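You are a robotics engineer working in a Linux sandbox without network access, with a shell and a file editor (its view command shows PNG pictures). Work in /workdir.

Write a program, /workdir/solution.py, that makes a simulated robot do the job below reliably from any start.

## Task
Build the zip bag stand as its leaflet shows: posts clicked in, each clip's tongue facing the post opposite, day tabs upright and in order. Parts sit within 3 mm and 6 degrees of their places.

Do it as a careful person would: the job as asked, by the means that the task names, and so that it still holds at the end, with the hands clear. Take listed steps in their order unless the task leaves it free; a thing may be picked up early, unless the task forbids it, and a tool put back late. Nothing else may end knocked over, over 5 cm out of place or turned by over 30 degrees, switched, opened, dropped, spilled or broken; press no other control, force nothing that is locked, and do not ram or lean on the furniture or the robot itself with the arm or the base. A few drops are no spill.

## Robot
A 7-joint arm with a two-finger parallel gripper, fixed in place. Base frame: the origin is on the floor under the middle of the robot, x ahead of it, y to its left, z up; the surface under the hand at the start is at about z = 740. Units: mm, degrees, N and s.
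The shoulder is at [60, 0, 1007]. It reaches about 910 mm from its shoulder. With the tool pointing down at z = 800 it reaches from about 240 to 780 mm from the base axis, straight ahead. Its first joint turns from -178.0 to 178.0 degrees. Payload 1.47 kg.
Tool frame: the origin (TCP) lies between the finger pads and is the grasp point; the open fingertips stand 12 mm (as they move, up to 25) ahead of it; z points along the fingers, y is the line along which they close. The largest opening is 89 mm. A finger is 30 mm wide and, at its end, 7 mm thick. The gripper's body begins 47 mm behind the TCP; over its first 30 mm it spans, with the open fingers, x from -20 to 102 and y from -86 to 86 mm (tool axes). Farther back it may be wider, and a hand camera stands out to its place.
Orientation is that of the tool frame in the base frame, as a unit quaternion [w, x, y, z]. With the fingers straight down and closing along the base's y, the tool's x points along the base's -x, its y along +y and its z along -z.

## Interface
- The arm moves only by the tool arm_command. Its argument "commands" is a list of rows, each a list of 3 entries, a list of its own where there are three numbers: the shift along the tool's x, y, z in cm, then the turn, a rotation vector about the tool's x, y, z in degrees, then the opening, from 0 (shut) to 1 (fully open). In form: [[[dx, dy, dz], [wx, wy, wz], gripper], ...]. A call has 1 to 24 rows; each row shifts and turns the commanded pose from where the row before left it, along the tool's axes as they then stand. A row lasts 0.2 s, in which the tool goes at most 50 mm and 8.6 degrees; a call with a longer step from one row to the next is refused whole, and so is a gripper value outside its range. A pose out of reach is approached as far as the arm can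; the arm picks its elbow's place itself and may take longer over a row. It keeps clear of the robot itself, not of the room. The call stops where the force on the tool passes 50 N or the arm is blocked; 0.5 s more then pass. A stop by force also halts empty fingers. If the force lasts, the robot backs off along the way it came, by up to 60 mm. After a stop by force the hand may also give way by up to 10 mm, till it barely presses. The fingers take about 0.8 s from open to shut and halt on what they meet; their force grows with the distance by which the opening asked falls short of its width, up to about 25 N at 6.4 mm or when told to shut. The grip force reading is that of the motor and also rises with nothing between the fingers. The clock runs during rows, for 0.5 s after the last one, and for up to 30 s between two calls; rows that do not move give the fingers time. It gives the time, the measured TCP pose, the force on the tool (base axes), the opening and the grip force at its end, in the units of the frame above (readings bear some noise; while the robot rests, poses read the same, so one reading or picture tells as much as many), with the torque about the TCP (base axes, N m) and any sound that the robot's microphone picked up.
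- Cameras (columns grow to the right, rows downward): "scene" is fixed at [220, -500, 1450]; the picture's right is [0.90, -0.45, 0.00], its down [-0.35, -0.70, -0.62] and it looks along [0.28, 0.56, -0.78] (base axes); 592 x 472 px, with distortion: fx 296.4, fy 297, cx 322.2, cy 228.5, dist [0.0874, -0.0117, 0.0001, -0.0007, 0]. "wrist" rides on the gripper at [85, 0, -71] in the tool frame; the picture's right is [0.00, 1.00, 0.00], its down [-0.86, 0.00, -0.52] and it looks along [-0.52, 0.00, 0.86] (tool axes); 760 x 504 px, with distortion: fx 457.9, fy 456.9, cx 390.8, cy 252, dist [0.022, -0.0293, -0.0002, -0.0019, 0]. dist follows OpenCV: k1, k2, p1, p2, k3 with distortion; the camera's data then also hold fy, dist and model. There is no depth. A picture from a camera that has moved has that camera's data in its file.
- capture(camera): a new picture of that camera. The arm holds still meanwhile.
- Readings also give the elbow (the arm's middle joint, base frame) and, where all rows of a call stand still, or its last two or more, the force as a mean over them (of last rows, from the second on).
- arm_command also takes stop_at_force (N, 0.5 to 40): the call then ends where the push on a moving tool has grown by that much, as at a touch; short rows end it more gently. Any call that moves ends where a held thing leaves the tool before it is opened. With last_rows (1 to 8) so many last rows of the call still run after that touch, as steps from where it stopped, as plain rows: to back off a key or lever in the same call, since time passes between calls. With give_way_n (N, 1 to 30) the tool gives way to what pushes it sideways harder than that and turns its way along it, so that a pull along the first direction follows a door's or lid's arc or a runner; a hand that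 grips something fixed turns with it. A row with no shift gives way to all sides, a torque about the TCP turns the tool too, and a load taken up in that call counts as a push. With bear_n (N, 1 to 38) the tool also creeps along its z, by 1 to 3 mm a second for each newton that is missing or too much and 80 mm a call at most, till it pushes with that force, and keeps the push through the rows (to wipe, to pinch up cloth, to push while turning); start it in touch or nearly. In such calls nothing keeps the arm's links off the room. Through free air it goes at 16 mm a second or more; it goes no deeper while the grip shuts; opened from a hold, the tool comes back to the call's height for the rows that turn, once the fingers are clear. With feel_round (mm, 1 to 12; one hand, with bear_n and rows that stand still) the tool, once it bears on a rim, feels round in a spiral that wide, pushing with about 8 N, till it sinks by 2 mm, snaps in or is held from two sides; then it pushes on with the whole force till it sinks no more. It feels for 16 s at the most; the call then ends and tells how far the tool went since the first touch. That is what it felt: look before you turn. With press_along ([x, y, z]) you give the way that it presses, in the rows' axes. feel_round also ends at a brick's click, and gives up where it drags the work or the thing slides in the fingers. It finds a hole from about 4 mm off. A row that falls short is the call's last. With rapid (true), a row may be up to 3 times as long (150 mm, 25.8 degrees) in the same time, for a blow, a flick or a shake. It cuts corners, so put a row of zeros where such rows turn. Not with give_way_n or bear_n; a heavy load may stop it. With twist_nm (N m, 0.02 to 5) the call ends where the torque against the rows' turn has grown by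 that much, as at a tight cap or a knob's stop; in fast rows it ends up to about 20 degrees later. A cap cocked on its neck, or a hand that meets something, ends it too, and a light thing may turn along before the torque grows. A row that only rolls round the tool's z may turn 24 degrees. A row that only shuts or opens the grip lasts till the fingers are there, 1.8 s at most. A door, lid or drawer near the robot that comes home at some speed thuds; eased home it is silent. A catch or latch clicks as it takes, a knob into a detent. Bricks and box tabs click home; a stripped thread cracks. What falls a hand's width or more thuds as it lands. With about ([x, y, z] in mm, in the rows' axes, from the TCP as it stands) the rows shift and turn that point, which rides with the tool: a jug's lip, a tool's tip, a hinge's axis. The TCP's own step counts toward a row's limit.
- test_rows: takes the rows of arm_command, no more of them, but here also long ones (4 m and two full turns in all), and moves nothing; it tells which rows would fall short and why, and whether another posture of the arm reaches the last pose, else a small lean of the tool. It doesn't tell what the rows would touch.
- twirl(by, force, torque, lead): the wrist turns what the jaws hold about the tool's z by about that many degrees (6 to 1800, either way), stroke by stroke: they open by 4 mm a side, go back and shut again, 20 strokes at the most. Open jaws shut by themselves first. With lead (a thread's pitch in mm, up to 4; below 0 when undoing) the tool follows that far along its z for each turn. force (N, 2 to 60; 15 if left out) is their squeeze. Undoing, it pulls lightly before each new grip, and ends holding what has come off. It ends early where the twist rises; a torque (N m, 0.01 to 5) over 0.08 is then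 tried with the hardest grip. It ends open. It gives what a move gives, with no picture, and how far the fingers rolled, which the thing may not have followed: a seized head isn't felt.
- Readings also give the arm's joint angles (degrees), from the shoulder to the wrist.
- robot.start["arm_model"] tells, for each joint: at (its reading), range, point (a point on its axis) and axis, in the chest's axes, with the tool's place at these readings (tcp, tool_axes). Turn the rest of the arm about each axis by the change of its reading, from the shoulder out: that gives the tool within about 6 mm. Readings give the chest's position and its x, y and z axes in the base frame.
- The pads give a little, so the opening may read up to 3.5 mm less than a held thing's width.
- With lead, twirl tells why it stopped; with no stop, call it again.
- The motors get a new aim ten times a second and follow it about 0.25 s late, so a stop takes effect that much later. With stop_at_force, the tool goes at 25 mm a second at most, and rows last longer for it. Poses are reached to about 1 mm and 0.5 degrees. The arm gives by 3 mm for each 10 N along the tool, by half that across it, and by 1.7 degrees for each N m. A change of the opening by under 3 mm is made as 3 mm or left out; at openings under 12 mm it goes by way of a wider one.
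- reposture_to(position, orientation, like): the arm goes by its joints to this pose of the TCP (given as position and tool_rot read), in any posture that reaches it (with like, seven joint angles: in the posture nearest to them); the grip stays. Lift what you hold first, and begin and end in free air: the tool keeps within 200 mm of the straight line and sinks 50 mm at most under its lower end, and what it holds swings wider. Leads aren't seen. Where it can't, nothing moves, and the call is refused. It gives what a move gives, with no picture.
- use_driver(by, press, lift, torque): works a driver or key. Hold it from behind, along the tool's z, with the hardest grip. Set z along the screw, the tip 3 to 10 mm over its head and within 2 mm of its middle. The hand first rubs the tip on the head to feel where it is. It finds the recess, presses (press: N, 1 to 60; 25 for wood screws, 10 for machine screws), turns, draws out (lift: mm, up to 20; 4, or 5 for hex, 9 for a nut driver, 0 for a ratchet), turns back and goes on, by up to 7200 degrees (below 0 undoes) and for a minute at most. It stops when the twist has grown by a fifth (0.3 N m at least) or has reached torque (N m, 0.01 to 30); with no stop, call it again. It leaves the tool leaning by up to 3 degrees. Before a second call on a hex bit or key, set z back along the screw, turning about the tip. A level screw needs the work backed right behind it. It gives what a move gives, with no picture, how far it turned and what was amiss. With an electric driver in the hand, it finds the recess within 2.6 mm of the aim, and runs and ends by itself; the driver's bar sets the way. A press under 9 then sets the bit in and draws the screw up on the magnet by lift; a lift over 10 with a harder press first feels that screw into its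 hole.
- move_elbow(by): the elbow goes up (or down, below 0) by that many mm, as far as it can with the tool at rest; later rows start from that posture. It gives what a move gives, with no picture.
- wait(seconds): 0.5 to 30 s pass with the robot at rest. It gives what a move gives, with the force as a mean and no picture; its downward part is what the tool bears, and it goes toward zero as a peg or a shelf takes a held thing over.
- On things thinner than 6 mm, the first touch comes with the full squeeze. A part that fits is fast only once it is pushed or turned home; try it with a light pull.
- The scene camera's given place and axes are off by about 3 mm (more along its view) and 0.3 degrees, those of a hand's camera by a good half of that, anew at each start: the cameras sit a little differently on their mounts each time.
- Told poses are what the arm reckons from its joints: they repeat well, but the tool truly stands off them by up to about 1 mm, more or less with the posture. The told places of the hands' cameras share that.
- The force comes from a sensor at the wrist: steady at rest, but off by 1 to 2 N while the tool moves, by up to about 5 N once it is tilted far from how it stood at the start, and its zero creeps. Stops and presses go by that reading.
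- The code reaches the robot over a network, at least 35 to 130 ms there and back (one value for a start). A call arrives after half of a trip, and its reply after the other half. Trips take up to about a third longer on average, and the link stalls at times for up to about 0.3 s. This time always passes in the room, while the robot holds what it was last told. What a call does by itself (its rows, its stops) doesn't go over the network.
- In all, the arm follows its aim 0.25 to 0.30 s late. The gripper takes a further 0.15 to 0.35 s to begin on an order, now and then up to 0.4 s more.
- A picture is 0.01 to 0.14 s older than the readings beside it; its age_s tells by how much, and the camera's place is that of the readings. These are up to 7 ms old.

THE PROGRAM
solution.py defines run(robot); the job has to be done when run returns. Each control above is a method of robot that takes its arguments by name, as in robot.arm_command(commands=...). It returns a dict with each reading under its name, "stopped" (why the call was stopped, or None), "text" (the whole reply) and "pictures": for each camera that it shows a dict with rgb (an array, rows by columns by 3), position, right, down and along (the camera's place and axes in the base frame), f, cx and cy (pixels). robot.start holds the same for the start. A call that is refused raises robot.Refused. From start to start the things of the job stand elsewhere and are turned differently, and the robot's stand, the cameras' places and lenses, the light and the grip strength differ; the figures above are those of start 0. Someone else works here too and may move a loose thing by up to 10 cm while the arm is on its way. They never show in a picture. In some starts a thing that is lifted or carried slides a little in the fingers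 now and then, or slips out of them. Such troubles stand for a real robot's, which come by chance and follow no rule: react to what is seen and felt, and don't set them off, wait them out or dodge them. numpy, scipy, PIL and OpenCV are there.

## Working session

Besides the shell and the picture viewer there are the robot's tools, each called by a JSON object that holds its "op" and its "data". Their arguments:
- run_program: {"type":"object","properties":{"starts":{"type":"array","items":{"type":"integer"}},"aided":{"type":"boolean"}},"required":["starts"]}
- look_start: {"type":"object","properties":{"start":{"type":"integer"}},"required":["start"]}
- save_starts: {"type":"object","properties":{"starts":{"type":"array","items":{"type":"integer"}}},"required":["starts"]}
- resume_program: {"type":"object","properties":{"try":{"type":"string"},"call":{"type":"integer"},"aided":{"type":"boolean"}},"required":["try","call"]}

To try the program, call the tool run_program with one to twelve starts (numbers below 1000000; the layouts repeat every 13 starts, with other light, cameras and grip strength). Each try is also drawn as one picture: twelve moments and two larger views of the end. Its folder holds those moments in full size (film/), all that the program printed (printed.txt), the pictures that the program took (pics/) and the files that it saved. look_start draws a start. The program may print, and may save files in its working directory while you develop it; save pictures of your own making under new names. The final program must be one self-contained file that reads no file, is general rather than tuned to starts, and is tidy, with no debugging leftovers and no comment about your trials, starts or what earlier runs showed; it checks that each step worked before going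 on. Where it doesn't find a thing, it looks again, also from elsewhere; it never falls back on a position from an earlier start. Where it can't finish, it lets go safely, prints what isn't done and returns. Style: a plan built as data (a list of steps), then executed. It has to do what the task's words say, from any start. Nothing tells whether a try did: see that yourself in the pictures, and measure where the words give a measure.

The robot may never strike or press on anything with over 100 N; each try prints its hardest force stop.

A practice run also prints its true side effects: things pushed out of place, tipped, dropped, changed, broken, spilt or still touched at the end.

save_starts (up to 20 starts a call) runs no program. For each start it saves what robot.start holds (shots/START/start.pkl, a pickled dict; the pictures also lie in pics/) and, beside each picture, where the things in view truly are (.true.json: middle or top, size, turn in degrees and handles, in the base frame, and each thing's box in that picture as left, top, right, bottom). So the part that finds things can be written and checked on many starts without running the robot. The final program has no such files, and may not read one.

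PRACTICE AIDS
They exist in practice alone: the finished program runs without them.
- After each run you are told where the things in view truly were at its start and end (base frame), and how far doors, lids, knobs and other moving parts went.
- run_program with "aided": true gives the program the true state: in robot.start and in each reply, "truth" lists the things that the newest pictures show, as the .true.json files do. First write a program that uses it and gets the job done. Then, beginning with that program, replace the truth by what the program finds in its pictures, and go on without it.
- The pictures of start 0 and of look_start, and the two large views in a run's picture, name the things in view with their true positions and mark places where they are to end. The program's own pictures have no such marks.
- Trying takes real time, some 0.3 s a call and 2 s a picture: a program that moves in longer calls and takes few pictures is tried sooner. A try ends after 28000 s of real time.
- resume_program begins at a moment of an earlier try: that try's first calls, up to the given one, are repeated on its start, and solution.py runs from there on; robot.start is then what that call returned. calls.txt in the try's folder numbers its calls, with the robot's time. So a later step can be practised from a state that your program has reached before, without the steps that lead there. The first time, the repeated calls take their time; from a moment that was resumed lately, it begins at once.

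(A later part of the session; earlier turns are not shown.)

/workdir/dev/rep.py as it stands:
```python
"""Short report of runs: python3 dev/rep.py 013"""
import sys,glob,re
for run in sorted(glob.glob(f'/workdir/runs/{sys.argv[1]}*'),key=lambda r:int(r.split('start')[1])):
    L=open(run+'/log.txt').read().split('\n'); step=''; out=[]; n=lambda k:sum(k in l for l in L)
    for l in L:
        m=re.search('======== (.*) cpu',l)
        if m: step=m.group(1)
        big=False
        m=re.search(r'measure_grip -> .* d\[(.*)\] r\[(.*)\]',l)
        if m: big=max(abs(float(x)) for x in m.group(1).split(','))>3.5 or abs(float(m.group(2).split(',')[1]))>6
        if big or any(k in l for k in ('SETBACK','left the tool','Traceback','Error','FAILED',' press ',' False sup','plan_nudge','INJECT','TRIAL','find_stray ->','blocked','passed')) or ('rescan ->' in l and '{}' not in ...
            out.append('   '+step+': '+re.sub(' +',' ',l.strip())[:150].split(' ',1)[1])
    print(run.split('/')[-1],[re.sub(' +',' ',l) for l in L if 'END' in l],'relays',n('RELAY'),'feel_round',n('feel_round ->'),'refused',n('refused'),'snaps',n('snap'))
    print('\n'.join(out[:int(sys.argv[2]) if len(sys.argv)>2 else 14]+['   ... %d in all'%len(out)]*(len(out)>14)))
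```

{"op": "run_program", "data": {"starts": [96,99,93,94,98,101,103]}}

```text
start 96: the program ran to its end; ended at 1186 s after 589 calls; force stops 0; side effects: none; picture: runs/025_start96/film.png
truly, at the start (base frame, mm): grey rail middle [721.0, -257.0, 747.0], turned -84.0 degrees; grey rail middle [775.0, -250.0, 747.0], turned -90.0 degrees; green bag clip middle [712.0, -423.0, 753.0], turned 174.0 degrees; green bag clip middle [621.0, -538.0, 753.0], turned 108.0 degrees; green bag clip middle [466.0, -289.0, 753.0], turned -143.0 degrees; green bag clip middle [771.0, -460.0, 753.0], turned -96.0 degrees; green bag clip middle [460.0, -385.0, 753.0], turned 167.0 degrees; green bag clip middle [505.0, -555.0, 753.0], turned -178.0 degrees; yellow day tab middle [735.0, 38.0, 769.0], turned -114.0 degrees; red day tab middle [770.0, 23.0, 769.0], turned -114.0 degrees; blue day tab middle [700.0, 54.0, 769.0], turned -114.0 degrees; white post middle [457.0, -205.0, 749.0], turned 30.0 degrees; white post middle [367.0, 33.0, 749.0], turned -19.0 degrees; white post middle [473.0, -30.0, 749.0], turned 44.0 degrees; white post middle [438.0, -81.0, 749.0], turned 47.0 degrees; white post middle [757.0, -64.0, 749.0], turned -110.0 degrees
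truly, at the end (base frame, mm): grey rail middle [652.0, -249.0, 821.0], turned -90.0 degrees; grey rail middle [557.0, -250.0, 821.0], turned -90.0 degrees; green bag clip middle [648.0, -249.0, 880.0], turned -90.0 degrees; green bag clip middle [559.0, -250.0, 880.0], turned 91.0 degrees; green bag clip middle [648.0, -134.0, 880.0], turned -90.0 degrees; green bag clip middle [560.0, -365.0, 880.0], turned 90.0 degrees; green bag clip middle [649.0, -364.0, 880.0], turned -89.0 degrees; green bag clip middle [559.0, -135.0, 880.0], turned 89.0 degrees; yellow day tab middle [523.0, -134.0, 781.0], turned -90.0 degrees; red day tab middle [524.0, -250.0, 781.0], turned -89.0 degrees; blue day tab middle [525.0, -365.0, 781.0], turned -89.0 degrees; white post middle [652.0, -249.0, 823.0], turned 90.0 degrees; white post middle [556.0, -250.0, 823.0], turned 91.0 degrees; white post middle [555.0, -135.0, 823.0], turned 90.0 degrees; white post middle [651.0, -134.0, 823.0], turned 90.0 degrees; white post middle [653.0, -364.0, 823.0], turned 90.0 degrees
The stand is built.

start 99: the program ran to its end; ended at 1442 s after 699 calls; force stops 0; side effects: none; picture: runs/025_start99/film.png
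truly, at the start (base frame, mm): grey rail middle [721.0, -131.0, 747.0], turned -87.0 degrees; grey rail middle [773.0, -122.0, 747.0], turned -90.0 degrees; green bag clip middle [376.0, -119.0, 753.0], turned 16.0 degrees; green bag clip middle [450.0, -254.0, 753.0], turned 116.0 degrees; green bag clip middle [400.0, -434.0, 753.0], turned 55.0 degrees; green bag clip middle [550.0, -411.0, 753.0], turned 166.0 degrees; green bag clip middle [470.0, -489.0, 753.0], turned -142.0 degrees; green bag clip middle [686.0, -368.0, 753.0], turned 29.0 degrees; yellow day tab middle [742.0, 87.0, 769.0], turned -90.0 degrees; red day tab middle [780.0, 87.0, 769.0], turned -90.0 degrees; blue day tab middle [704.0, 87.0, 769.0], turned -90.0 degrees; white post middle [732.0, 162.0, 749.0], turned -149.0 degrees; white post middle [667.0, 182.0, 749.0], turned 39.0 degrees; white post middle [600.0, 202.0, 750.0], turned 51.0 degrees; white post middle [451.0, -143.0, 749.0], turned 163.0 degrees; white post middle [329.0, -1.0, 749.0], turned 31.0 degrees
truly, at the end (base frame, mm): grey rail middle [651.0, -150.0, 821.0], turned -90.0 degrees; grey rail middle [555.0, -151.0, 821.0], turned -90.0 degrees; green bag clip middle [647.0, -149.0, 880.0], turned -90.0 degrees; green bag clip middle [647.0, -264.0, 880.0], turned -90.0 degrees; green bag clip middle [559.0, -149.0, 880.0], turned 90.0 degrees; green bag clip middle [558.0, -35.0, 880.0], turned 90.0 degrees; green bag clip middle [560.0, -265.0, 880.0], turned 91.0 degrees; green bag clip middle [646.0, -35.0, 880.0], turned -89.0 degrees; yellow day tab middle [522.0, -36.0, 781.0], turned -89.0 degrees; red day tab middle [523.0, -150.0, 781.0], turned -90.0 degrees; blue day tab middle [524.0, -265.0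, 781.0], turned -89.0 degrees; white post middle [556.0, -265.0, 823.0], turned 91.0 degrees; white post middle [554.0, -35.0, 823.0], turned 90.0 degrees; white post middle [555.0, -150.0, 823.0], turned 90.0 degrees; white post middle [650.0, -34.0, 823.0], turned 90.0 degrees; white post middle [651.0, -149.0, 823.0], turned 90.0 degrees
The stand is built.

start 93: the program ran to its end; ended at 1408 s after 729 calls; force stops 0; side effects: none; picture: runs/025_start93/film.png
truly, at the start (base frame, mm): grey rail middle [719.0, -252.0, 747.0], turned -85.0 degrees; grey rail middle [775.0, -250.0, 747.0], turned -90.0 degrees; green bag clip middle [516.0, -569.0, 753.0], turned 101.0 degrees; green bag clip middle [517.0, -510.0, 753.0], turned 69.0 degrees; green bag clip middle [609.0, -581.0, 753.0], turned -68.0 degrees; green bag clip middle [589.0, -503.0, 753.0], turned -90.0 degrees; green bag clip middle [465.0, -449.0, 753.0], turned 99.0 degrees; green bag clip middle [377.0, -547.0, 753.0], turned 83.0 degrees; yellow day tab middle [735.0, -5.0, 769.0], turned -90.0 degrees; red day tab middle [773.0, -5.0, 769.0], turned -90.0 degrees; blue day tab middle [697.0, -5.0, 769.0], turned -90.0 degrees; white post middle [636.0, 89.0, 749.0], turned 48.0 degrees; white post middle [376.0, -20.0, 749.0], turned -130.0 degrees; white post middle [842.0, 31.0, 749.0], turned -17.0 degrees; white post middle [376.0, -230.0, 749.0], turned -129.0 degrees; white post middle [713.0, 65.0, 749.0], turned -126.0 degrees
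truly, at the end (base frame, mm): grey rail middle [653.0, -249.0, 821.0], turned -90.0 degrees; grey rail middle [557.0, -250.0, 821.0], turned -90.0 degrees; green bag clip middle [560.0, -250.0, 880.0], turned 90.0 degrees; green bag clip middle [648.0, -249.0, 880.0], turned -90.0 degrees; green bag clip middle [561.0, -365.0, 880.0], turned 90.0 degrees; green bag clip middle [649.0, -364.0, 880.0], turned -90.0 degrees; green bag clip middle [647.0, -135.0, 880.0], turned -89.0 degrees; green bag clip middle [559.0, -134.0, 880.0], turned 91.0 degrees; yellow day tab middle [523.0, -135.0, 781.0], turned -89.0 degrees; red day tab middle [524.0, -251.0, 781.0], turned -90.0 degrees; blue day tab middle [526.0, -366.0, 781.0], turned -90.0 degrees; white post middle [555.0, -135.0, 823.0], turned 90.0 degrees; white post middle [652.0, -249.0, 823.0], turned 90.0 degrees; white post middle [557.0, -365.0, 823.0], turned 90.0 degrees; white post middle [653.0, -364.0, 823.0], turned 90.0 degrees; white post middle [556.0, -250.0, 823.0], turned 90.0 degrees
The stand is built.

start 94: the program ran to its end; ended at 1223 s after 617 calls; force stops 0; side effects: none; picture: runs/025_start94/film.png
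truly, at the start (base frame, mm): grey rail middle [719.0, -257.0, 747.0], turned -87.0 degrees; grey rail middle [787.0, -281.0, 747.0], turned -92.0 degrees; green bag clip middle [534.0, -490.0, 753.0], turned -80.0 degrees; green bag clip middle [327.0, -423.0, 753.0], turned 160.0 degrees; green bag clip middle [403.0, -216.0, 753.0], turned 99.0 degrees; green bag clip middle [661.0, -479.0, 753.0], turned 34.0 degrees; green bag clip middle [438.0, -161.0, 753.0], turned 130.0 degrees; green bag clip middle [481.0, -560.0, 753.0], turned -18.0 degrees; yellow day tab middle [735.0, -5.0, 769.0], turned -90.0 degrees; red day tab middle [773.0, -5.0, 769.0], turned -90.0 degrees; blue day tab middle [697.0, -5.0, 769.0], turned -90.0 degrees; white post middle [651.0, -62.0, 805.0], turned -101.0 degrees; white post middle [776.0, 89.0, 749.0], turned 81.0 degrees; white post middle [347.0, -18.0, 749.0], turned -121.0 degrees; white post middle [530.0, 95.0, 750.0], turned 57.0 degrees; white post middle [753.0, -78.0, 749.0], turned -104.0 degrees
truly, at the end (base frame, mm): grey rail middle [652.0, -251.0, 821.0], turned -91.0 degrees; grey rail middle [556.0, -250.0, 821.0], turned -91.0 degrees; green bag clip middle [561.0, -134.0, 880.0], turned 89.0 degrees; green bag clip middle [647.0, -365.0, 880.0], turned -93.0 degrees; green bag clip middle [648.0, -251.0, 880.0], turned -91.0 degrees; green bag clip middle [559.0, -364.0, 880.0], turned 90.0 degrees; green bag clip middle [649.0, -136.0, 880.0], turned -91.0 degrees; green bag clip middle [559.0, -250.0, 880.0], turned 89.0 degrees; yellow day tab middle [525.0, -135.0, 781.0], turned -91.0 degrees; red day tab middle [524.0, -250.0, 781.0], turned -91.0 degrees; white post middle [653.0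, -136.0, 823.0], turned 89.0 degrees; white post middle [556.0, -250.0, 823.0], turned 89.0 degrees; white post middle [557.0, -135.0, 823.0], turned 89.0 degrees; white post middle [651.0, -366.0, 823.0], turned 89.0 degrees; white post middle [652.0, -251.0, 823.0], turned 89.0 degrees; white post middle [555.0, -365.0, 823.0], turned 89.0 degrees
The stand is built.

start 98: the program ran to its end; ended at 1491 s after 749 calls; force stops 0; side effects: none; picture: runs/025_start98/film.png
truly, at the start (base frame, mm): grey rail middle [715.0, -77.0, 747.0], turned -89.0 degrees; grey rail middle [770.0, -38.0, 747.0], turned -92.0 degrees; green bag clip middle [366.0, -98.0, 753.0], turned 116.0 degrees; green bag clip middle [439.0, -132.0, 753.0], turned 65.0 degrees; green bag clip middle [606.0, -326.0, 753.0], turned 52.0 degrees; green bag clip middle [456.0, -364.0, 753.0], turned -18.0 degrees; green bag clip middle [674.0, -367.0, 753.0], turned 68.0 degrees; green bag clip middle [730.0, -254.0, 753.0], turned -5.0 degrees; yellow day tab middle [735.0, 195.0, 769.0], turned -90.0 degrees; red day tab middle [773.0, 195.0, 769.0], turned -90.0 degrees; blue day tab middle [697.0, 195.0, 769.0], turned -90.0 degrees; white post middle [412.0, 226.0, 749.0], turned -3.0 degrees; white post middle [400.0, 67.0, 749.0], turned -99.0 degrees; white post middle [719.0, 285.0, 749.0], turned -95.0 degrees; white post middle [565.0, 292.0, 749.0], turned -110.0 degrees; white post middle [703.0, 117.0, 805.0], turned 63.0 degrees
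truly, at the end (base frame, mm): grey rail middle [654.0, -49.0, 821.0], turned -90.0 degrees; grey rail middle [558.0, -49.0, 821.0], turned -90.0 degrees; green bag clip middle [650.0, 66.0, 880.0], turned -90.0 degrees; green bag clip middle [650.0, -165.0, 880.0], turned -90.0 degrees; green bag clip middle [561.0, 65.0, 880.0], turned 90.0 degrees; green bag clip middle [649.0, -49.0, 880.0], turned -90.0 degrees; green bag clip middle [561.0, -164.0, 880.0], turned 90.0 degrees; green bag clip middle [561.0, -50.0, 880.0], turned 90.0 degrees; yellow day tab middle [526.0, 65.0, 781.0], turned -90.0 degrees; red day tab middle [525.0, -50.0, 781.0], turned -90.0 degrees; blue day tab middle [525.0, -164.0, 781.0], turned -90.0 degrees; white post middle [557.0, -50.0, 823.0], turned -90.0 degrees; white post middle [653.0, -165.0, 823.0], turned 90.0 degrees; white post middle [557.0, 65.0, 823.0], turned 90.0 degrees; white post middle [653.0, -50.0, 823.0], turned -90.0 degrees; white post middle [653.0, 65.0, 823.0], turned -90.0 degrees
The stand is built.

start 101: the program ran to its end; ended at 1693 s after 886 calls; force stops 0; side effects: none; picture: runs/025_start101/film.png
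truly, at the start (base frame, mm): grey rail middle [707.0, -150.0, 747.0], turned -90.0 degrees; grey rail middle [756.0, -158.0, 747.0], turned -89.0 degrees; green bag clip middle [477.0, -172.0, 753.0], turned 179.0 degrees; green bag clip middle [731.0, -474.0, 753.0], turned -133.0 degrees; green bag clip middle [638.0, -404.0, 753.0], turned -48.0 degrees; green bag clip middle [579.0, -479.0, 753.0], turned 166.0 degrees; green bag clip middle [480.0, -471.0, 753.0], turned 32.0 degrees; green bag clip middle [429.0, -268.0, 753.0], turned 49.0 degrees; yellow day tab middle [718.0, 99.0, 769.0], turned -85.0 degrees; red day tab middle [756.0, 102.0, 769.0], turned -85.0 degrees; blue day tab middle [680.0, 95.0, 769.0], turned -85.0 degrees; white post middle [553.0, 201.0, 751.0], turned -180.0 degrees; white post middle [422.0, 15.0, 749.0], turned -79.0 degrees; white post middle [836.0, 101.0, 749.0], turned 140.0 degrees; white post middle [496.0, 142.0, 753.0], turned -13.0 degrees; white post middle [816.0, 208.0, 749.0], turned 79.0 degrees
truly, at the end (base frame, mm): grey rail middle [652.0, -150.0, 821.0], turned -90.0 degrees; grey rail middle [557.0, -151.0, 821.0], turned -90.0 degrees; green bag clip middle [649.0, -35.0, 880.0], turned -90.0 degrees; green bag clip middle [649.0, -266.0, 880.0], turned -90.0 degrees; green bag clip middle [561.0, -150.0, 880.0], turned 90.0 degrees; green bag clip middle [561.0, -35.0, 880.0], turned 90.0 degrees; green bag clip middle [650.0, -150.0, 880.0], turned -90.0 degrees; yellow day tab middle [526.0, -36.0, 781.0], turned -90.0 degrees; red day tab middle [525.0, -151.0, 781.0], turned -90.0 degrees; blue day tab middle [524.0, -266.0, 781.0], turned -90.0 degrees; white post middle [557.0, -150.0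, 823.0], turned 90.0 degrees; white post middle [653.0, -35.0, 823.0], turned 90.0 degrees; white post middle [557.0, -35.0, 823.0], turned 90.0 degrees; white post middle [557.0, -265.0, 823.0], turned 91.0 degrees; white post middle [653.0, -265.0, 823.0], turned 90.0 degrees; white post middle [653.0, -150.0, 823.0], turned 90.0 degrees
The stand is built.

start 103: the program ran to its end; ended at 1599 s after 795 calls; force stops 0; side effects: none; picture: runs/025_start103/film.png
truly, at the start (base frame, mm): grey rail middle [706.0, -244.0, 747.0], turned 92.0 degrees; grey rail middle [758.0, -52.0, 747.0], turned -90.0 degrees; green bag clip middle [588.0, -324.0, 753.0], turned -178.0 degrees; green bag clip middle [355.0, -191.0, 753.0], turned 48.0 degrees; green bag clip middle [414.0, -44.0, 753.0], turned -166.0 degrees; green bag clip middle [538.0, -422.0, 753.0], turned -62.0 degrees; green bag clip middle [469.0, -130.0, 753.0], turned 11.0 degrees; green bag clip middle [428.0, -233.0, 753.0], turned -59.0 degrees; yellow day tab middle [785.0, 187.0, 769.0], turned -71.0 degrees; red day tab middle [821.0, 199.0, 769.0], turned -71.0 degrees; blue day tab middle [749.0, 174.0, 769.0], turned -71.0 degrees; white post middle [494.0, 303.0, 805.0], turned 159.0 degrees; white post middle [707.0, -17.0, 749.0], turned 175.0 degrees; white post middle [645.0, 291.0, 749.0], turned 22.0 degrees; white post middle [308.0, 74.0, 749.0], turned 43.0 degrees; white post middle [445.0, 62.0, 749.0], turned 150.0 degrees
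truly, at the end (base frame, mm): grey rail middle [653.0, -49.0, 821.0], turned 90.0 degrees; grey rail middle [557.0, -50.0, 821.0], turned -90.0 degrees; green bag clip middle [562.0, -50.0, 880.0], turned 90.0 degrees; green bag clip middle [649.0, -166.0, 880.0], turned -90.0 degrees; green bag clip middle [650.0, -50.0, 880.0], turned -89.0 degrees; green bag clip middle [562.0, -166.0, 880.0], turned 90.0 degrees; green bag clip middle [650.0, 65.0, 880.0], turned -90.0 degrees; green bag clip middle [561.0, 65.0, 880.0], turned 91.0 degrees; yellow day tab middle [525.0, 64.0, 781.0], turned -90.0 degrees; red day tab middle [526.0, -50.0, 781.0], turned -90.0 degrees; blue day tab middle [524.0, -166.0, 781.0], turned -90.0 degrees; white post middle [653.0, -50.0, 823.0], turned 90.0 degrees; white post middle [653.0, 65.0, 823.0], turned 90.0 degrees; white post middle [558.0, -165.0, 823.0], turned 90.0 degrees; white post middle [557.0, -50.0, 823.0], turned 90.0 degrees; white post middle [557.0, 65.0, 823.0], turned 90.0 degrees
The stand is built.
```

```bash
cd /workdir; python3 dev/rep.py 025 25
```

```text
025_start93 ['1408.1 c729 END cpu 144 rss 512'] relays 5 feel_round 6 refused 13 snaps 6
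   back left post: c100 measure_grip -> pic 43 sup 0.73 d[-0.72, 0.38, -6.07] r[-0.1, 3.3, 0.0]
   back right post: c170 measure_grip -> pic 54 sup 0.77 d[-3.83, 0.29, -1.8] r[-0.1, 5.1, 0.1]
   back right post: c182 !! seat SETBACK the part did not find its seat
   back right post: c187 measure_grip -> pic 56 sup 0.79 d[2.68, 0.09, 4.92] r[-0.1, -2.8, 0.0]
   front left post: c210 measure_grip -> pic 60 sup 0.80 d[-3.8, 0.17, 1.59] r[0.0, -1.8, 0.1]
   front middle post: c248 glide -> short [-0.3 -1.5 33.1] F[-0.4 0. 0.2] w0.0 {'stop_at_force': 7} STOP stopped in row 8: the held thing left the tool; th
   front middle post: c248 !! lift SETBACK the post slipped out
   front middle post: c282 find_stray -> pic 82 at [722. 76. 749.] 12 views doubted post | post [722.4 75.6 749.7] t93 y36 lacking []
   back rail: c372 !! pick SETBACK the fingers met something
   back rail: c402 find_stray -> pic 110 at [ 733. -183. 747.] 12 views doubted rail | rail [ 733.4 -183.3 747.2] t178 y95 lacking []
   front rail: c437 measure_grip -> pic 116 sup 0.11 d[6.91, 0.37, -6.58] r[0.1, -0.7, 0.3]
   front rail: c442 measure_grip -> pic 117 sup 0.16 d[-5.91, -1.29, 6.26] r[0.2, 0.9, 0.9]
025_start94 ['1223.1 c617 END cpu 197 rss 495'] relays 2 feel_round 7 refused 14 snaps 6
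   front middle post: c192 measure_grip -> pic 57 sup 0.90 d[-3.67, 0.2, 1.46] r[-0.0, 2.5, 0.1]
   front right post: c227 plan_nudge (True, array([-0., 50., 0.]), array([829., 12., 751.]), array([ 0.4, -0.2, -0.9]))
   front right post: c235 !! nudge SETBACK the post had to be moved into the open
   front right post: c255 find_stray -> pic 71 at [830. 10. 750.] 9 views doubted post | post [830.3 9.8 749.9] t93 y-116 lacking []
   front rail: c335 measure_grip -> pic 84 sup 0.06 d[5.29, -1.0, -0.93] r[0.2, 1.7, 0.9]
025_start96 ['1185.8 c589 END cpu 187 rss 699'] relays 3 feel_round 2 refused 12 snaps 6
   back left post: c97 measure_grip -> pic 42 sup 0.22 d[-4.48, 0.37, 0.21] r[0.0, 1.3, -0.1]
   front right post: c243 measure_grip -> pic 68 sup 0.75 d[3.56, -0.06, -3.29] r[0.1, -3.6, -0.0]
   front right post: c248 measure_grip -> pic 69 sup 0.82 d[-0.7, -0.04, 4.11] r[-0.1, -1.5, 0.0]
   TUE tab: c521 measure_grip -> pic 113 sup 0.52 d[-0.25, 0.29, 4.4] r[0.0, -6.8, -0.0]
025_start98 ['1490.8 c749 END cpu 294 rss 513'] relays 4 feel_round 2 refused 12 snaps 6
   back middle post: c114 !! pick SETBACK the post lies otherwise than it seemed
   back right post: c172 reposture_to thud the held thing left the tool; the commanded pose is now the measured one
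   back right post: c173 !! line_up SETBACK the held thing left the tool; the commanded pose is now the measured one
   back right post: c173 !! recover SETBACK the post slipped out
   back right post: c208 find_stray -> pic 69 at [624. 42. 773.] 12 views suspect | post [617.6 -0.8 766.5] t92 y170 lacking []
   front middle post: c281 !! pick SETBACK the post lies otherwise than it seemed
   front rail: c364 glide -> short [-1.5 0.3 32.6] F[-0.3 0.4 -0.4] w0.0 {'stop_at_force': 7} STOP stopped in row 8: the held thing left the tool; th
   front rail: c364 !! lift SETBACK the rail slipped out
   front rail: c394 find_stray -> pic 108 at [764. -36. 747.] 12 views doubted rail | rail [763.5 -35.2 746.3] t2 y88 lacking []
   front rail: c403 measure_grip -> pic 110 sup 0.75 d[-0.92, 0.47, 3.94] r[0.0, 1.4, 0.2]
   front left clip: c495 measure_grip -> pic 126 sup 0.78 d[-0.83, 0.42, 5.96] r[-0.0, -0.0, 0.0]
   MON tab: c569 glide -> short [-0.1 1.1 -0.4] F[0.1 0.7 0.1] w33.8 {'stop_at_force': 4} STOP stopped in row 16: the held thing left the tool; t
   MON tab: c569 !! line_up SETBACK the MON tab slipped out
   MON tab: c570 glide -> short [-0.5 1.3 0.4] F[ 0.1 1.1 -0.2] w0.0 {} STOP stopped in row 1: the held thing left the tool; th
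   MON tab: c605 find_stray -> pic 151 at [651. 101. 738.] 12 views doubted MON tab | lacking ['MON tab']
   MON tab: c623 find_stray -> pic 159 at [531. 68. 802.] 12 views suspect | MON tab [527.4 65.7 780.8] t5 y90 lacking []
   WED tab: c721 measure_grip -> pic 170 sup 0.89 d[2.5, 0.3, 8.41] r[0.0, -9.6, -0.0]
   ... 17 in all
025_start99 ['1441.6 c699 END cpu 155 rss 357'] relays 4 feel_round 5 refused 9 snaps 6
   back left post: c93 !! pick SETBACK the post lies otherwise than it seemed
   back left post: c98 !! pick SETBACK the post lies otherwise than it seemed
   back left post: c128 measure_grip -> pic 48 sup 0.76 d[-1.61, 0.06, -3.89] r[0.1, 2.7, 0.0]
   back left post: c141 press
   front right post: c292 measure_grip -> pic 75 sup 0.87 d[1.37, -0.06, 3.87] r[0.0, 3.2, -0.0]
   WED tab: c604 sighted -> WED tab False sup 0.73 d[-2.2, 0.68, -0.38] r[-0.0, -5.7, 0.1]
   WED tab: c604 !! inspect SETBACK not in its seat: WED tab
   WED tab: c656 sighted -> WED tab False sup 0.73 d[-2.85, 1.05, -0.25] r[0.7, -7.0, 0.5]
   WED tab: c656 !! inspect SETBACK not in its seat: WED tab
025_start101 ['1692.5 c886 END cpu 240 rss 570'] relays 6 feel_round 3 refused 11 snaps 6
   : c90 survey -> {'post': 5} err [0.0, 0.01, 0.01, -0.03, 0.02, -0.01, 0.0, -0.99, -0.23, -0.77, -0.11, -0.07, -0.01] base [ 594.3 -150.1 740. ] r[
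   front right post: c302 !! choose SETBACK no post can be taken
   front right post: c419 find_stray -> pic 130 at [491. 136. 748.] 12 views doubted post | post [491.3 135.1 748.7] t92 y-19 lacking []
   front rail: c481 !! pick SETBACK the fingers did not close squarely on the rail
   front rail: c513 find_stray -> pic 154 at [700. -90. 747.] 12 views doubted rail | rail [699.8 -90.4 747. ] t0 y90 lacking []
   front rail: c523 measure_grip -> pic 156 sup 0.88 d[0.24, 0.11, 4.04] r[0.0, -1.6, -0.0]
   WED tab: c794 measure_grip -> pic 196 sup 0.79 d[4.98, -0.01, 0.04] r[-0.0, 0.0, 0.0]
   WED tab: c820 sighted -> TUE tab False sup 0.79 d[2.46, -0.01, -0.06] r[-0.1, 7.7, 0.2]
   WED tab: c820 sighted -> WED tab False sup 0.79 d[2.4, 0.06, -0.13] r[0.0, 7.6, 0.0]
   WED tab: c820 !! inspect SETBACK not in its seat: TUE tab, WED tab
025_start103 ['1598.5 c795 END cpu 242 rss 511'] relays 4 feel_round 6 refused 6 snaps 6
   back left post: c99 measure_grip -> pic 42 sup 0.79 d[-4.65, 0.16, 1.52] r[0.0, -3.1, -0.0]
   front middle post: c270 measure_grip -> pic 71 sup 0.73 d[-0.81, 0.05, -5.41] r[-0.1, 3.5, -0.0]
   front right post: c284 plan_nudge (False, array([-10., 26., 0.]), array([639., 314., 749.]), array([ 0.4, -0. , -0.9]))
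   front right post: c289 !! nudge SETBACK the post had to be moved into the open
   front right post: c324 find_stray -> pic 89 at [641. 305. 749.] 12 views doubted post | post [641.1 304.8 749. ] t92 y21 lacking []
   front right post: c335 measure_grip -> pic 91 sup 0.86 d[-4.33, 0.46, 0.42] r[-0.0, 0.2, -0.1]
   back rail: c361 measure_grip -> pic 95 sup 0.77 d[0.53, 0.07, -15.82] r[-0.0, -9.8, 0.1]
   back rail: c361 !! line_up SETBACK the grip does not suit the seat
   back rail: c363 !! line_up SETBACK the grip does not suit the seat
   back rail: c409 find_stray -> pic 113 at [340. 100. 747.] 12 views doubted rail | rail [340.3 99.9 747. ] t1 y180 lacking []
   MON tab: c604 measure_grip -> pic 147 sup 0.41 d[-1.31, 0.12, 4.5] r[-0.0, -0.0, 0.0]
   WED tab: c702 sighted -> MON tab False sup 0.78 d[2.53, -0.13, 0.07] r[0.2, 7.0, 0.2]
   WED tab: c702 sighted -> WED tab False sup 0.72 d[-1.88, -0.02, -0.3] r[0.4, -5.0, 0.4]
   WED tab: c702 !! inspect SETBACK not in its seat: MON tab, WED tab
   MON tab: c732 sighted -> MON tab False sup 0.70 d[-3.07, 0.04, -1.05] r[-0.0, -7.4, 0.1]
   ... 15 in all
```

View /workdir/runs/025_start94/film.png

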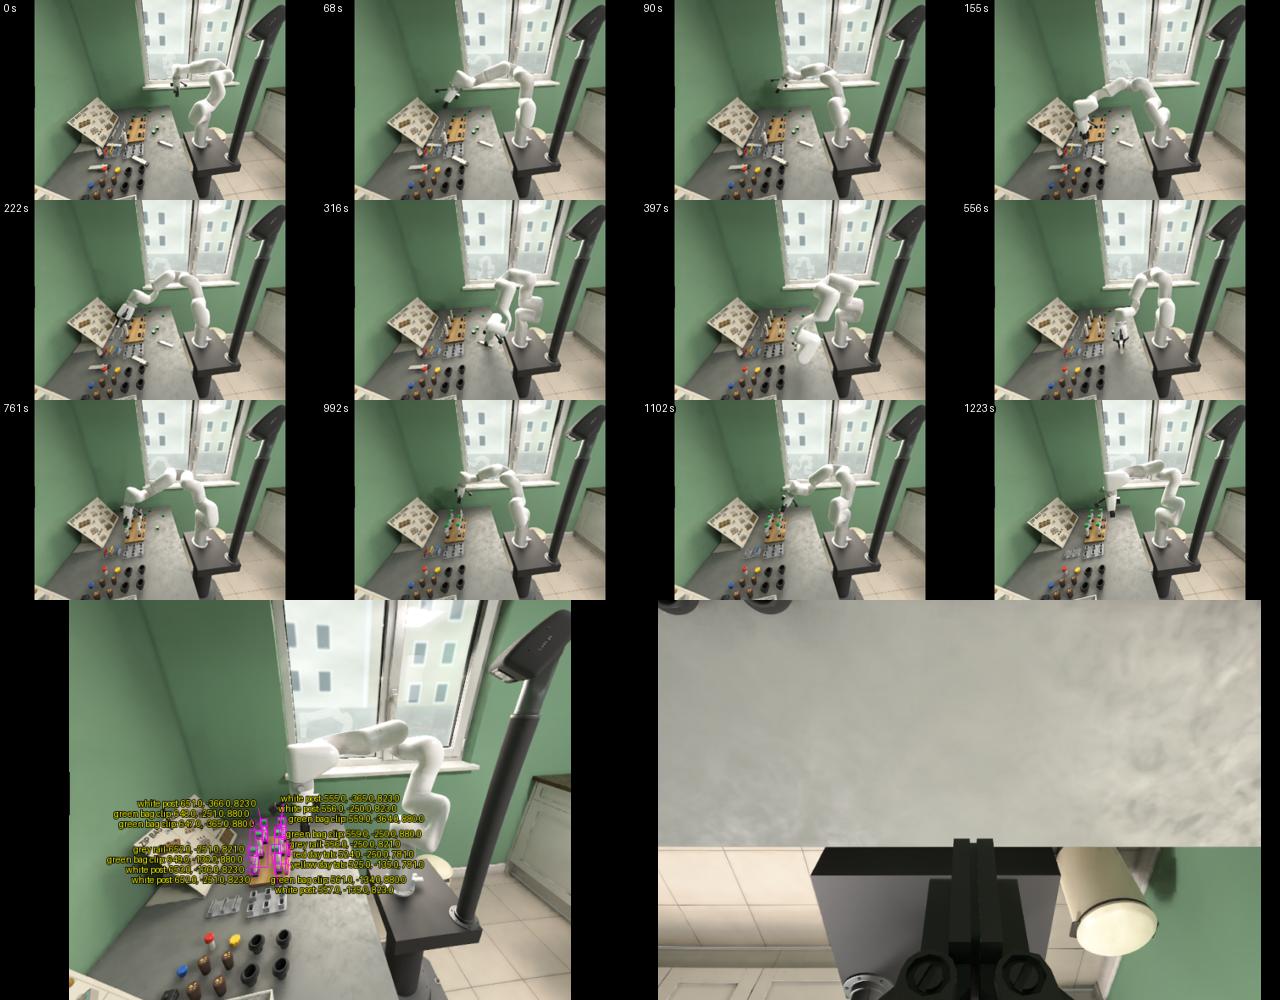

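```bash
cd /workdir; for r in runs/025_*; do echo $r; grep -E "sighted -> (MON|TUE|WED)|ease ->" $r/log.txt | sed 's/  */ /g' | cut -c1-140; done
```

```text
runs/025_start101
1412.2 c729 ease -> F[-3.5 1.3 3.9] -> F[-0.4 -0.1 0.3] d[-3.58, 0.04, 0.43] r[0.0, 0.0, -0.0]
1419.4 c733 sighted -> MON tab True sup 0.81 d[0.98, -0.37, -1.04] r[0.1, 0.5, -0.1]
1471.9 c764 ease -> F[ 2.6 0.8 -0.3] -> F[0.1 0.6 0.2] d[2.05, 0.0, 0.4] r[-0.0, -0.0, 0.0]
1479.1 c768 sighted -> TUE tab True sup 0.91 d[2.19, 0.12, 0.2] r[-0.0, 0.7, -0.1]
1531.4 c801 ease -> F[ 0.3 -0.5 0.2] -> F[ 0.3 -0.6 0.4] d[0.0, 0.0, 0.4] r[-0.0, -0.0, -0.0]
1538.5 c805 sighted -> WED tab True sup 0.73 d[2.15, -0.26, 0.62] r[1.2, 0.6, -0.9]
1556.9 c820 sighted -> MON tab True sup 0.93 d[1.46, -0.71, 0.31] r[-0.0, 3.3, -0.5]
1556.9 c820 sighted -> TUE tab False sup 0.79 d[2.46, -0.01, -0.06] r[-0.1, 7.7, 0.2]
1556.9 c820 sighted -> WED tab False sup 0.79 d[2.4, 0.06, -0.13] r[0.0, 7.6, 0.0]
1608.6 c841 ease -> F[0.1 0.1 0.1] -> F[-0.3 0. 0.5] d[-0.0, -0.0, 0.4] r[-0.0, 0.0, -0.0]
1615.8 c845 sighted -> TUE tab True sup 0.87 d[-0.2, -1.01, -0.39] r[0.1, -0.0, -0.2]
1659.0 c866 ease -> F[ 0.2 -0.1 0.2] -> F[ 0.3 -0.1 0.1] d[-0.0, 0.0, 0.4] r[-0.0, 0.0, 0.0]
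1666.0 c870 sighted -> WED tab True sup 0.91 d[-1.02, -0.82, -0.5] r[-0.1, -0.6, -0.1]
1684.9 c885 sighted -> MON tab True sup 0.90 d[1.81, -0.37, 0.12] r[0.3, 3.0, -0.4]
1684.9 c885 sighted -> TUE tab True sup 0.90 d[-0.15, -0.54, -0.24] r[0.1, -0.3, -0.1]
1684.9 c885 sighted -> WED tab True sup 0.87 d[-1.42, -0.44, -0.27] r[0.3, -3.0, -0.0]
runs/025_start103
1269.2 c616 ease -> F[ 0.9 0.3 -0.9] -> F[ 0.3 0.3 -0.6] d[1.19, -0.0, 0.4] r[0.0, 0.0, -0.0]
1276.3 c620 sighted -> MON tab True sup 0.89 d[1.57, 0.14, -0.76] r[-0.2, 0.5, 0.0]
1333.0 c652 ease -> F[ 0. -0.1 0. ] -> F[ 0.2 -0.2 0.3] d[-0.0, -0.0, 0.4] r[-0.0, -0.0, -0.0]
1340.0 c656 sighted -> TUE tab True sup 0.91 d[0.88, -0.37, -0.38] r[-0.1, 0.1, -0.1]
1389.9 c682 ease -> F[0.3 0.2 0.4] -> F[-0.1 0. -0.3] d[1.02, -0.0, 0.4] r[-0.0, 0.0, 0.0]
1397.0 c686 sighted -> WED tab True sup 0.88 d[-2.02, -0.24, -0.77] r[-0.2, -0.8, -0.0]
1414.7 c702 sighted -> MON tab False sup 0.78 d[2.53, -0.13, 0.07] r[0.2, 7.0, 0.2]
1414.7 c702 sighted -> TUE tab True sup 0.86 d[0.7, -0.6, -0.07] r[-0.4, -0.3, 0.3]
1414.7 c702 sighted -> WED tab False sup 0.72 d[-1.88, -0.02, -0.3] r[0.4, -5.0, 0.4]
1482.2 c728 ease -> F[-2.3 0.6 -3.3] -> F[-0.6 1.7 -2.8] d[-1.5, 0.01, 0.4] r[-0.0, -0.0, 0.0]
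1489.6 c732 sighted -> MON tab False sup 0.70 d[-3.07, 0.04, -1.05] r[-0.0, -7.4, 0.1]
1512.9 c749 sighted -> MON tab True sup 0.91 d[-0.29, -0.65, -0.14] r[0.2, 0.0, -0.3]
1561.5 c773 ease -> F[ 2.3 0.4 -0.6] -> F[1.6 1.4 0.1] d[0.39, 0.0, 0.4] r[0.0, -0.0, -0.0]
1568.6 c777 sighted -> WED tab True sup 0.91 d[-1.95, -0.97, -0.43] r[-0.0, -0.6, -0.2]
1590.5 c794 sighted -> MON tab True sup 0.94 d[-0.24, -0.73, -0.08] r[0.1, -0.2, 0.0]
1590.5 c794 sighted -> TUE tab True sup 0.85 d[0.73, -0.54, -0.28] r[0.1, -0.4, -0.1]
1590.5 c794 sighted -> WED tab True sup 0.80 d[-1.48, -0.65, -0.24] r[0.4, -2.7, -0.2]
runs/025_start93
1260.9 c641 ease -> F[-0.8 0. 2.4] -> F[-0.1 -0.4 0.6] d[-0.0, 0.0, 0.4] r[-0.0, 0.0, -0.0]
1267.9 c645 sighted -> MON tab True sup 0.91 d[0.01, -0.43, -0.03] r[-0.0, 0.4, 0.2]
1318.3 c675 ease -> F[ 0.2 -0.3 0.3] -> F[ 0.2 -0.4 0.2] d[0.0, -0.0, 0.4] r[0.0, -0.0, -0.0]
1325.5 c679 sighted -> TUE tab True sup 0.89 d[0.29, -0.76, -0.33] r[0.0, 0.5, -0.2]
1376.0 c711 ease -> F[1.4 0.5 1.1] -> F[0.1 0. 0.7] d[1.56, 0.01, 0.4] r[-0.0, -0.0, 0.0]
1383.0 c715 sighted -> WED tab True sup 0.91 d[0.19, -0.87, 0.01] r[-0.0, 0.8, -0.0]
1400.5 c728 sighted -> MON tab True sup 0.93 d[-0.3, -0.25, 0.01] r[-0.1, 0.1, 0.2]
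1400.5 c728 sighted -> TUE tab True sup 0.89 d[0.05, -0.57, -0.17] r[-0.1, -0.2, -0.2]
1400.5 c728 sighted -> WED tab True sup 0.96 d[0.64, -0.66, 0.19] r[0.1, 1.1, 0.0]
runs/025_start94
1058.8 c526 ease -> F[0.8 0.1 0. ] -> F[ 0. -0.3 0. ] d[1.91, -0.02, 0.4] r[0.0, -0.0, 0.0]
1065.7 c530 sighted -> MON tab True sup 0.91 d[0.46, -0.48, -0.03] r[0.0, 0.4, 0.0]
1115.9 c561 ease -> F[ 1. -0.1 0.3] -> F[0.2 0. 0.5] d[1.27, -0.01, 0.4] r[0.0, -0.0, 0.0]
1122.8 c565 sighted -> TUE tab True sup 0.88 d[0.45, -0.85, -0.37] r[-0.0, 0.4, -0.1]
1190.9 c599 ease -> F[3.3 0.8 0.9] -> F[-0.5 2.3 2.2] d[3.15, 0.02, 0.41] r[0.0, -0.0, 0.0]
1197.9 c603 sighted -> WED tab True sup 0.89 d[-0.11, -0.9, -0.29] r[-0.3, -0.0, 0.4]
1215.6 c616 sighted -> MON tab True sup 0.91 d[0.2, -0.86, 0.22] r[0.1, -0.2, -0.1]
1215.6 c616 sighted -> TUE tab True sup 0.91 d[0.03, -0.62, 0.14] r[-0.1, -0.2, -0.3]
1215.6 c616 sighted -> WED tab True sup 0.92 d[-0.04, -0.48, 0.28] r[-0.1, -0.2, 1.4]
runs/025_start96
1026.6 c485 ease -> F[-0.1 -0.1 0.2] -> F[-0.3 -0.3 0. ] d[0.0, 0.0, 0.4] r[-0.0, -0.0, 0.0]
1033.7 c489 sighted -> MON tab True sup 0.88 d[-0.3, 0.61, 0.13] r[-0.2, 0.2, -0.2]
1091.5 c531 ease -> F[ 0.8 -0.1 0.9] -> F[-0.9 0.6 0.7] d[0.91, 0.01, 0.4] r[-0.0, -0.0, 0.0]
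1098.4 c535 sighted -> TUE tab True sup 0.91 d[0.44, -0.03, -0.5] r[-0.1, 0.2, 0.0]
1154.8 c571 ease -> F[1.8 0.9 1.2] -> F[-0.1 0.1 0.5] d[1.82, 0.01, 0.4] r[-0.0, -0.0, 0.0]
1161.8 c575 sighted -> WED tab True sup 0.89 d[0.84, -0.51, -0.29] r[-0.2, 0.3, 0.3]
1178.4 c588 sighted -> MON tab True sup 0.90 d[-0.46, 0.69, -0.2] r[0.0, 0.1, 0.0]
1178.4 c588 sighted -> TUE tab True sup 0.85 d[0.05, 0.06, -0.25] r[-0.0, -0.3, 0.6]
1178.4 c588 sighted -> WED tab True sup 0.93 d[0.37, -0.42, -0.19] r[-0.4, -0.3, 0.8]
runs/025_start98
1324.4 c646 ease -> F[ 1.3 -0.6 0.3] -> F[-0.1 -0.2 0.6] d[2.67, -0.0, 0.4] r[-0.0, -0.0, 0.0]
1331.4 c650 sighted -> MON tab True sup 0.84 d[0.8, -0.77, -0.15] r[-0.2, 0.0, -0.1]
1384.2 c682 ease -> F[ 1.1 -0.6 0.2] -> F[0. 0.1 0.2] d[1.58, 0.0, 0.4] r[0.0, -0.0, -0.0]
1391.3 c686 sighted -> TUE tab True sup 0.88 d[0.5, -0.07, -0.4] r[-0.1, 0.5, -0.2]
1458.7 c728 ease -> F[ 0.2 -1.4 -0.5] -> F[-0.2 -0.8 -0.2] d[-0.0, 0.0, 0.4] r[0.0, -0.0, 0.0]
1465.8 c732 sighted -> WED tab True sup 0.91 d[-0.3, 0.77, -0.41] r[-0.2, -0.1, -0.2]
1482.7 c748 sighted -> MON tab True sup 0.90 d[0.07, -0.76, 0.03] r[0.2, -0.2, 0.0]
1482.7 c748 sighted -> TUE tab True sup 0.88 d[-0.02, -0.58, -0.38] r[0.0, -0.3, -0.1]
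1482.7 c748 sighted -> WED tab True sup 0.90 d[-0.6, 0.61, -0.27] r[0.4, -0.1, -0.0]
runs/025_start99
1107.4 c521 ease -> F[-1. -0.3 0.5] -> F[0. 0.1 0.1] d[-0.98, -0.01, 0.38] r[-0.0, -0.0, 0.0]
1114.9 c525 sighted -> MON tab True sup 0.91 d[0.13, -0.75, 0.08] r[-0.0, 0.4, 0.3]
1165.3 c555 ease -> F[ 2.7 0.1 -0.2] -> F[-0.1 -0.5 0.2] d[2.29, 0.03, 0.4] r[-0.0, 0.0, 0.0]
1172.5 c559 sighted -> TUE tab True sup 0.91 d[0.25, -0.22, -0.37] r[-0.0, 0.3, 0.0]
1221.2 c584 ease -> F[ 1.1 -0.3 -0.5] -> F[-0.1 -0.1 -0.4] d[1.33, 0.01, 0.4] r[-0.0, 0.0, 0.0]
1228.5 c588 sighted -> WED tab True sup 0.91 d[-1.52, 0.57, -1.51] r[-0.1, -0.9, 0.2]
1248.4 c604 sighted -> MON tab True sup 0.96 d[-0.12, -0.63, 0.14] r[-0.0, -0.2, 0.8]
1248.4 c604 sighted -> TUE tab True sup 0.89 d[-0.28, -0.07, -0.07] r[-0.1, 0.1, -0.1]
1248.4 c604 sighted -> WED tab False sup 0.73 d[-2.2, 0.68, -0.38] r[-0.0, -5.7, 0.1]
1311.9 c637 ease -> F[ 2.5 0.3 -0.2] -> F[-0.3 -0.7 -0.2] d[2.91, 0.04, 0.4] r[-0.0, 0.0, 0.0]
1318.9 c641 sighted -> WED tab True sup 0.91 d[-1.78, 0.49, -1.58] r[-0.0, -1.2, -0.0]
1337.9 c656 sighted -> MON tab True sup 0.96 d[-0.56, -1.08, 0.71] r[-0.5, 0.3, 0.6]
1337.9 c656 sighted -> TUE tab True sup 0.89 d[-0.37, -0.06, 0.03] r[0.2, 0.2, 0.1]
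1337.9 c656 sighted -> WED tab False sup 0.73 d[-2.85, 1.05, -0.25] r[0.7, -7.0, 0.5]
1407.5 c679 ease -> F[-0.5 -0.4 1.4] -> F[-0.4 -0.6 0.4] d[-0.0, -0.0, 0.4] r[-0.0, 0.0, -0.0]
1414.8 c683 sighted -> WED tab True sup 0.91 d[0.81, 0.78, -0.25] r[-0.1, 0.5, 0.2]
1433.6 c698 sighted -> MON tab True sup 0.96 d[-0.21, -0.63, 0.24] r[0.0, -0.0, 0.9]
1433.6 c698 sighted -> TUE tab True sup 0.87 d[-0.31, -0.01, 0.24] r[-0.1, -0.2, -0.1]
1433.6 c698 sighted -> WED tab True sup 0.92 d[0.12, 0.68, -0.09] r[-0.2, -0.2, 0.2]
```

```bash
cd /workdir; cat dev/tabs.py; python3 dev/tabs.py 022; python3 dev/tabs.py 021; cat dev/lib.py
```

```text
import sys,glob,json,re
for run in sorted(glob.glob(f'/workdir/runs/{sys.argv[1]}*'),key=lambda r:int(r.split('start')[1])):
    C=[json.loads(l) for l in open(run+'/caps.jsonl')]
    print(run.split('/')[-1])
    for col in ('yellow','red','blue'):
        out=[];last=None
        for c in C:
            for x in c['truth'] or []:
                if x['name'].startswith(col+' day') and x['centre'][0]<560 and abs(x['centre'][2]-781)<3:
                    k=(x['tilt'],x['centre'][0])
                    if k!=last: out.append(f"{c['pic']}:t{x['tilt']}/x{x['centre'][0]:.0f}")
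                    last=k; e=c['pic']
        print('  ',col,' '.join(out),'..',e if out else '')
022_start78
   yellow 152:t0/x525 171:t0/x528 265:t0/x527 .. 388
   red 173:t7/x525 248:t8/x525 265:t8/x524 382:t0/x526 .. 388
   blue 177:t0/x526 .. 388
022_start79
   yellow 171:t0/x524 .. 212
   red 175:t8/x527 205:t0/x525 .. 212
   blue 179:t0/x525 .. 212
022_start82
   yellow 115:t6/x526 119:t7/x526 123:t8/x527 133:t0/x524 .. 143
   red 119:t8/x527 137:t0/x525 .. 143
   blue 123:t0/x525 .. 143
022_start83
   yellow  .. 
   red  .. 
   blue  .. 
022_start84
   yellow 143:t0/x525 .. 157
   red 147:t0/x525 151:t0/x526 .. 157
   blue 151:t0/x526 .. 157
022_start87
   yellow 132:t0/x525 .. 146
   red 136:t0/x526 .. 146
   blue 140:t0/x525 .. 146
022_start89
   yellow 182:t0/x523 .. 208
   red 186:t0/x524 .. 208
   blue 190:t8/x528 201:t0/x525 .. 208
021_start16
   yellow 108:t0/x525 .. 121
   red 112:t0/x525 .. 121
   blue 116:t0/x526 .. 121
021_start17
   yellow  .. 
   red  .. 
   blue  .. 
021_start20
   yellow 161:t0/x525 .. 281
   red 165:t6/x527 235:t8/x527 274:t3/x524 .. 281
   blue 169:t0/x525 .. 281
021_start26
   yellow 255:t8/x523 .. 397
   red  .. 
   blue  .. 
021_start32
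   yellow  .. 
   red  .. 
   blue  .. 
021_start34
   yellow  .. 
   red  .. 
   blue  .. 
021_start67
   yellow  .. 
   red  .. 
   blue  .. 
import sys,glob,json,pickle,time,os
os.environ.setdefault('OMP_NUM_THREADS','1'); os.environ.setdefault('OPENBLAS_NUM_THREADS','1')
sys.path.insert(0,'/workdir/dev')
for _f in sorted(glob.glob('/workdir/src/*.py')): exec(compile(open(_f).read(),_f,'exec'))
from util import grid as tile, zoom
np.set_printoptions(suppress=True,linewidth=170,precision=2)
BY={0:-150,1:-50,2:-250,3:-250,4:-150,5:-250,6:-150,7:-50,8:-150,9:-150,10:-150,11:-100,12:-50}
MOUNTS_=json.load(open('/workdir/dev/mounts.json'))
def runname(i): return '004_start0' if i==0 else f'005_start{i}'
def loadpic(f):
    p=json.load(open(f[:-4]+'.json')); p['rgb']=cv2.imread(f)[...,::-1].copy(); return p
def runviews(i,cal=True):
    m=twist(np.array(MOUNTS_[str(i)])) if cal else SAME
    return [View(loadpic(f),88.8,m) for f in sorted(glob.glob(f'/workdir/runs/{runname(i)}/pics/*_wrist.png'))[1:]]
def truthof(i): return json.load(open(f'/workdir/runs/{runname(i)}/truth.json'))
def wire(im,view,solids,col=(0,0,255)):
    for c in solids:
        uv=view.project(c)
        for f in FACES: cv2.polylines(im,[np.int32(uv[f]*16)],True,col,1,cv2.LINE_AA,4)
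    return im
def dots(im,view,shape,pose,others=NO_SOLIDS,col=(0,0,255)):
    s,o=visible_edges(shape,pose,view,others)
    for u,k in zip(view.project(placed(pose,shape.edges[s])),o): cv2.circle(im,tuple(np.int32(u*16)),12,col if k else (255,255,0),-1,cv2.LINE_AA,4)
    return im
def bgr(v): return v.rgb[...,::-1].copy()
def yawof(T): return np.degrees(np.arctan2(T[1,0],T[0,0]))
SHAPES={s.name:s for s in KIT}
TRUE={'post':'white post','rail':'grey rail','clip':'green bag clip','MON tab':'yellow day','TUE tab':'red day','WED tab':'blue day'}
def loadworld(run):
    d=pickle.load(open(f'/workdir/runs/{run}/world.pkl','rb')); w=World(); w.things=[Thing(SHAPES[n],p) for n,p in d['things']]
    w.set_clutter(d['clutter']); w.walls,w.floor=d['walls'],TABLE; return w,d
def drawworld(w,s=0.8,extra=()):
    im=np.full((int(900*s),int(1400*s),3),255,np.uint8)
    uv=lambda p:np.int32(np.stack([(650-p[...,1])*s,(1100-p[...,0])*s],-1))
    def pts(p,c):
        u=uv(p); ok=(u>=0).all(1)&(u<[im.shape[1],im.shape[0]]).all(1); im[u[ok,1],u[ok,0]]=c[ok] if np.ndim(c)>1 else c
    pts(w.walls,(0,160,0))
    c=w.clutter[np.argsort(w.clutter[:,2])]
    if len(c):
        col=cv2.applyColorMap(np.uint8(np.clip((c[:,2]-740)*2,0,255))[None],cv2.COLORMAP_JET)[0]
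        for d in ([0,0,0],[1.3,0,0],[0,1.3,0],[1.3,1.3,0]): pts(c+d,col)
    for t in w.things:
        for b in t.solids: cv2.polylines(im,[cv2.convexHull(uv(b))],True,(0,0,0) if t.shape in(BASE,RACK,HOLDER) else (200,0,200),1)
    for sol,col in extra:
        for b in sol: cv2.polylines(im,[cv2.convexHull(uv(b))],True,col,1)
    return im
def compare(w,TR):
    out=[]
    for t in w.things:
        if t.shape.name in TRUE:
            c=[x for x in TR if TRUE[t.shape.name] in x['name']]
            x=min(c,key=lambda x:np.linalg.norm(t.place-x['centre']),default=None)
            if x is None or np.linalg.norm(t.place-x['centre'])>15: out.append(f'{t.shape.name} UNMATCHED {t.place.round()}'); continue
            e=t.place-x['centre']; dy=(yawof(t.pose)-x['yaw']+180)%360-180
            if not(t.shape is CLIP or (t.shape is POST and x['tilt']>45)): dy=(dy+90)%180-90
            if np.abs(e).max()>3 or abs(dy)>2 or abs(np.degrees(np.arccos(t.pose[2,2]))-x['tilt'])%177>3: out.append(f"{t.shape.name} at {x['centre']} err {e.round(1)} yaw {dy:.1f} tilt {np.degrees(np.arccos(t.pose[2,2])):.1f}/{x['tilt']}")
    for x in TR:
        if any(v in x['name'] for v in TRUE.values()) and min(np.linalg.norm(t.place-x['centre']) for t in w.things)>15: out.append(f"MISSED {x['name']} {x['centre']} tilt {x['tilt']}")
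    return out
def startof(i): return pickle.load(open(f'/workdir/shots/{i}/start.pkl','rb'))
class FakeRobot:
    class Refused(Exception): pass
    def __init__(s,i): s.start=startof(i)
def surveyviews(run,K):
    V=[]; q=K.zero; ob=Obstacles(ROBOT_BODY,0)
    for f in sorted(glob.glob(f'/workdir/runs/{run}/pics/*_wrist.png'))[1:]:
        v=View(loadpic(f),fingers(0),np.zeros((6,7)),np.zeros(13)); p=K.column(v.told,0,ob,q)[0]; q=q if p is None else p; v.sway=K.sway(q); V.append(v)
    return V
def saveworld(i,b): pickle.dump(dict(things=[(t.shape.name,t.pose) for t in b.world.things],clutter=b.world.clutter,walls=b.world.walls,errors=b.arm.errors),open(f'/workdir/tmp/world{i}.pkl','wb'))
def offworld(i):
    d=pickle.load(open(f'/workdir/tmp/world{i}.pkl','rb')); b=Builder(FakeRobot(i)); w=b.world; w.things=[Thing(SHAPES[n],p) for n,p in d['things']]
    w.set_clutter(d['clutter']); w.walls,w.floor=d['walls'],TABLE; b.arm.errors=d['errors']; return b
def runworld(run,name,i=None):
    d=pickle.load(open(f'/workdir/runs/{run}/w_{name}.pkl','rb')); b=Builder(FakeRobot(int(run.split('start')[1])%13)); w=b.world
    for n,p,s in d['things']:
        t=Thing(SHAPES[n],p); t.seat=s; w.things.append(t)
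    w.set_clutter(d['clutter']); w.walls,w.floor=d['walls'],TABLE; b.arm.errors=d['errors']; b.done={k:w.things[v] for k,v in d['done'].items()}
    b.arm.reading=dict(b.arm.reading); b.arm.reading['joint angles']=d['joints']; return b
def runpics(run):
    F=sorted(glob.glob(f'/workdir/runs/{run}/pics/*_wrist.png'),key=lambda f:int(os.path.basename(f).split('_')[0]))
    C={c['pic']:c for c in map(json.loads,open(f'/workdir/runs/{run}/caps.jsonl'))}
    err=pickle.load(open(f'/workdir/runs/{run}/w_end.pkl','rb'))['errors']; K=Kinematics(startof(int(run.split('start')[1])%13))
    def get(n):
        v=View(loadpic(F[n]),fingers(C[n]['width']),K.sway(np.array(C[n]['joints'])),err); v.truth=C[n]['truth']; v.raw=loadpic(F[n])['rgb']; return v
    return get
def overlay(v,shape,pose,half=110,z=4,others=NO_SOLIDS):
    c=np.int32(v.project(pose[:3,3])); im=cv2.copyMakeBorder(bgr(v),half,half,half,half,cv2.BORDER_CONSTANT)[c[1]:c[1]+2*half,c[0]:c[0]+2*half]
    im=cv2.resize(im,None,fx=z,fy=z,interpolation=cv2.INTER_CUBIC)
    for _,shown,outline in sightings(shape,pose,[v],others):
        for u,k in zip(v.project(placed(pose,shape.edges[shown])),outline): cv2.circle(im,tuple(np.int32(((u-c+half)+0.5)*z)),2,(0,0,255) if k else (255,0,255),-1)
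    return im
```

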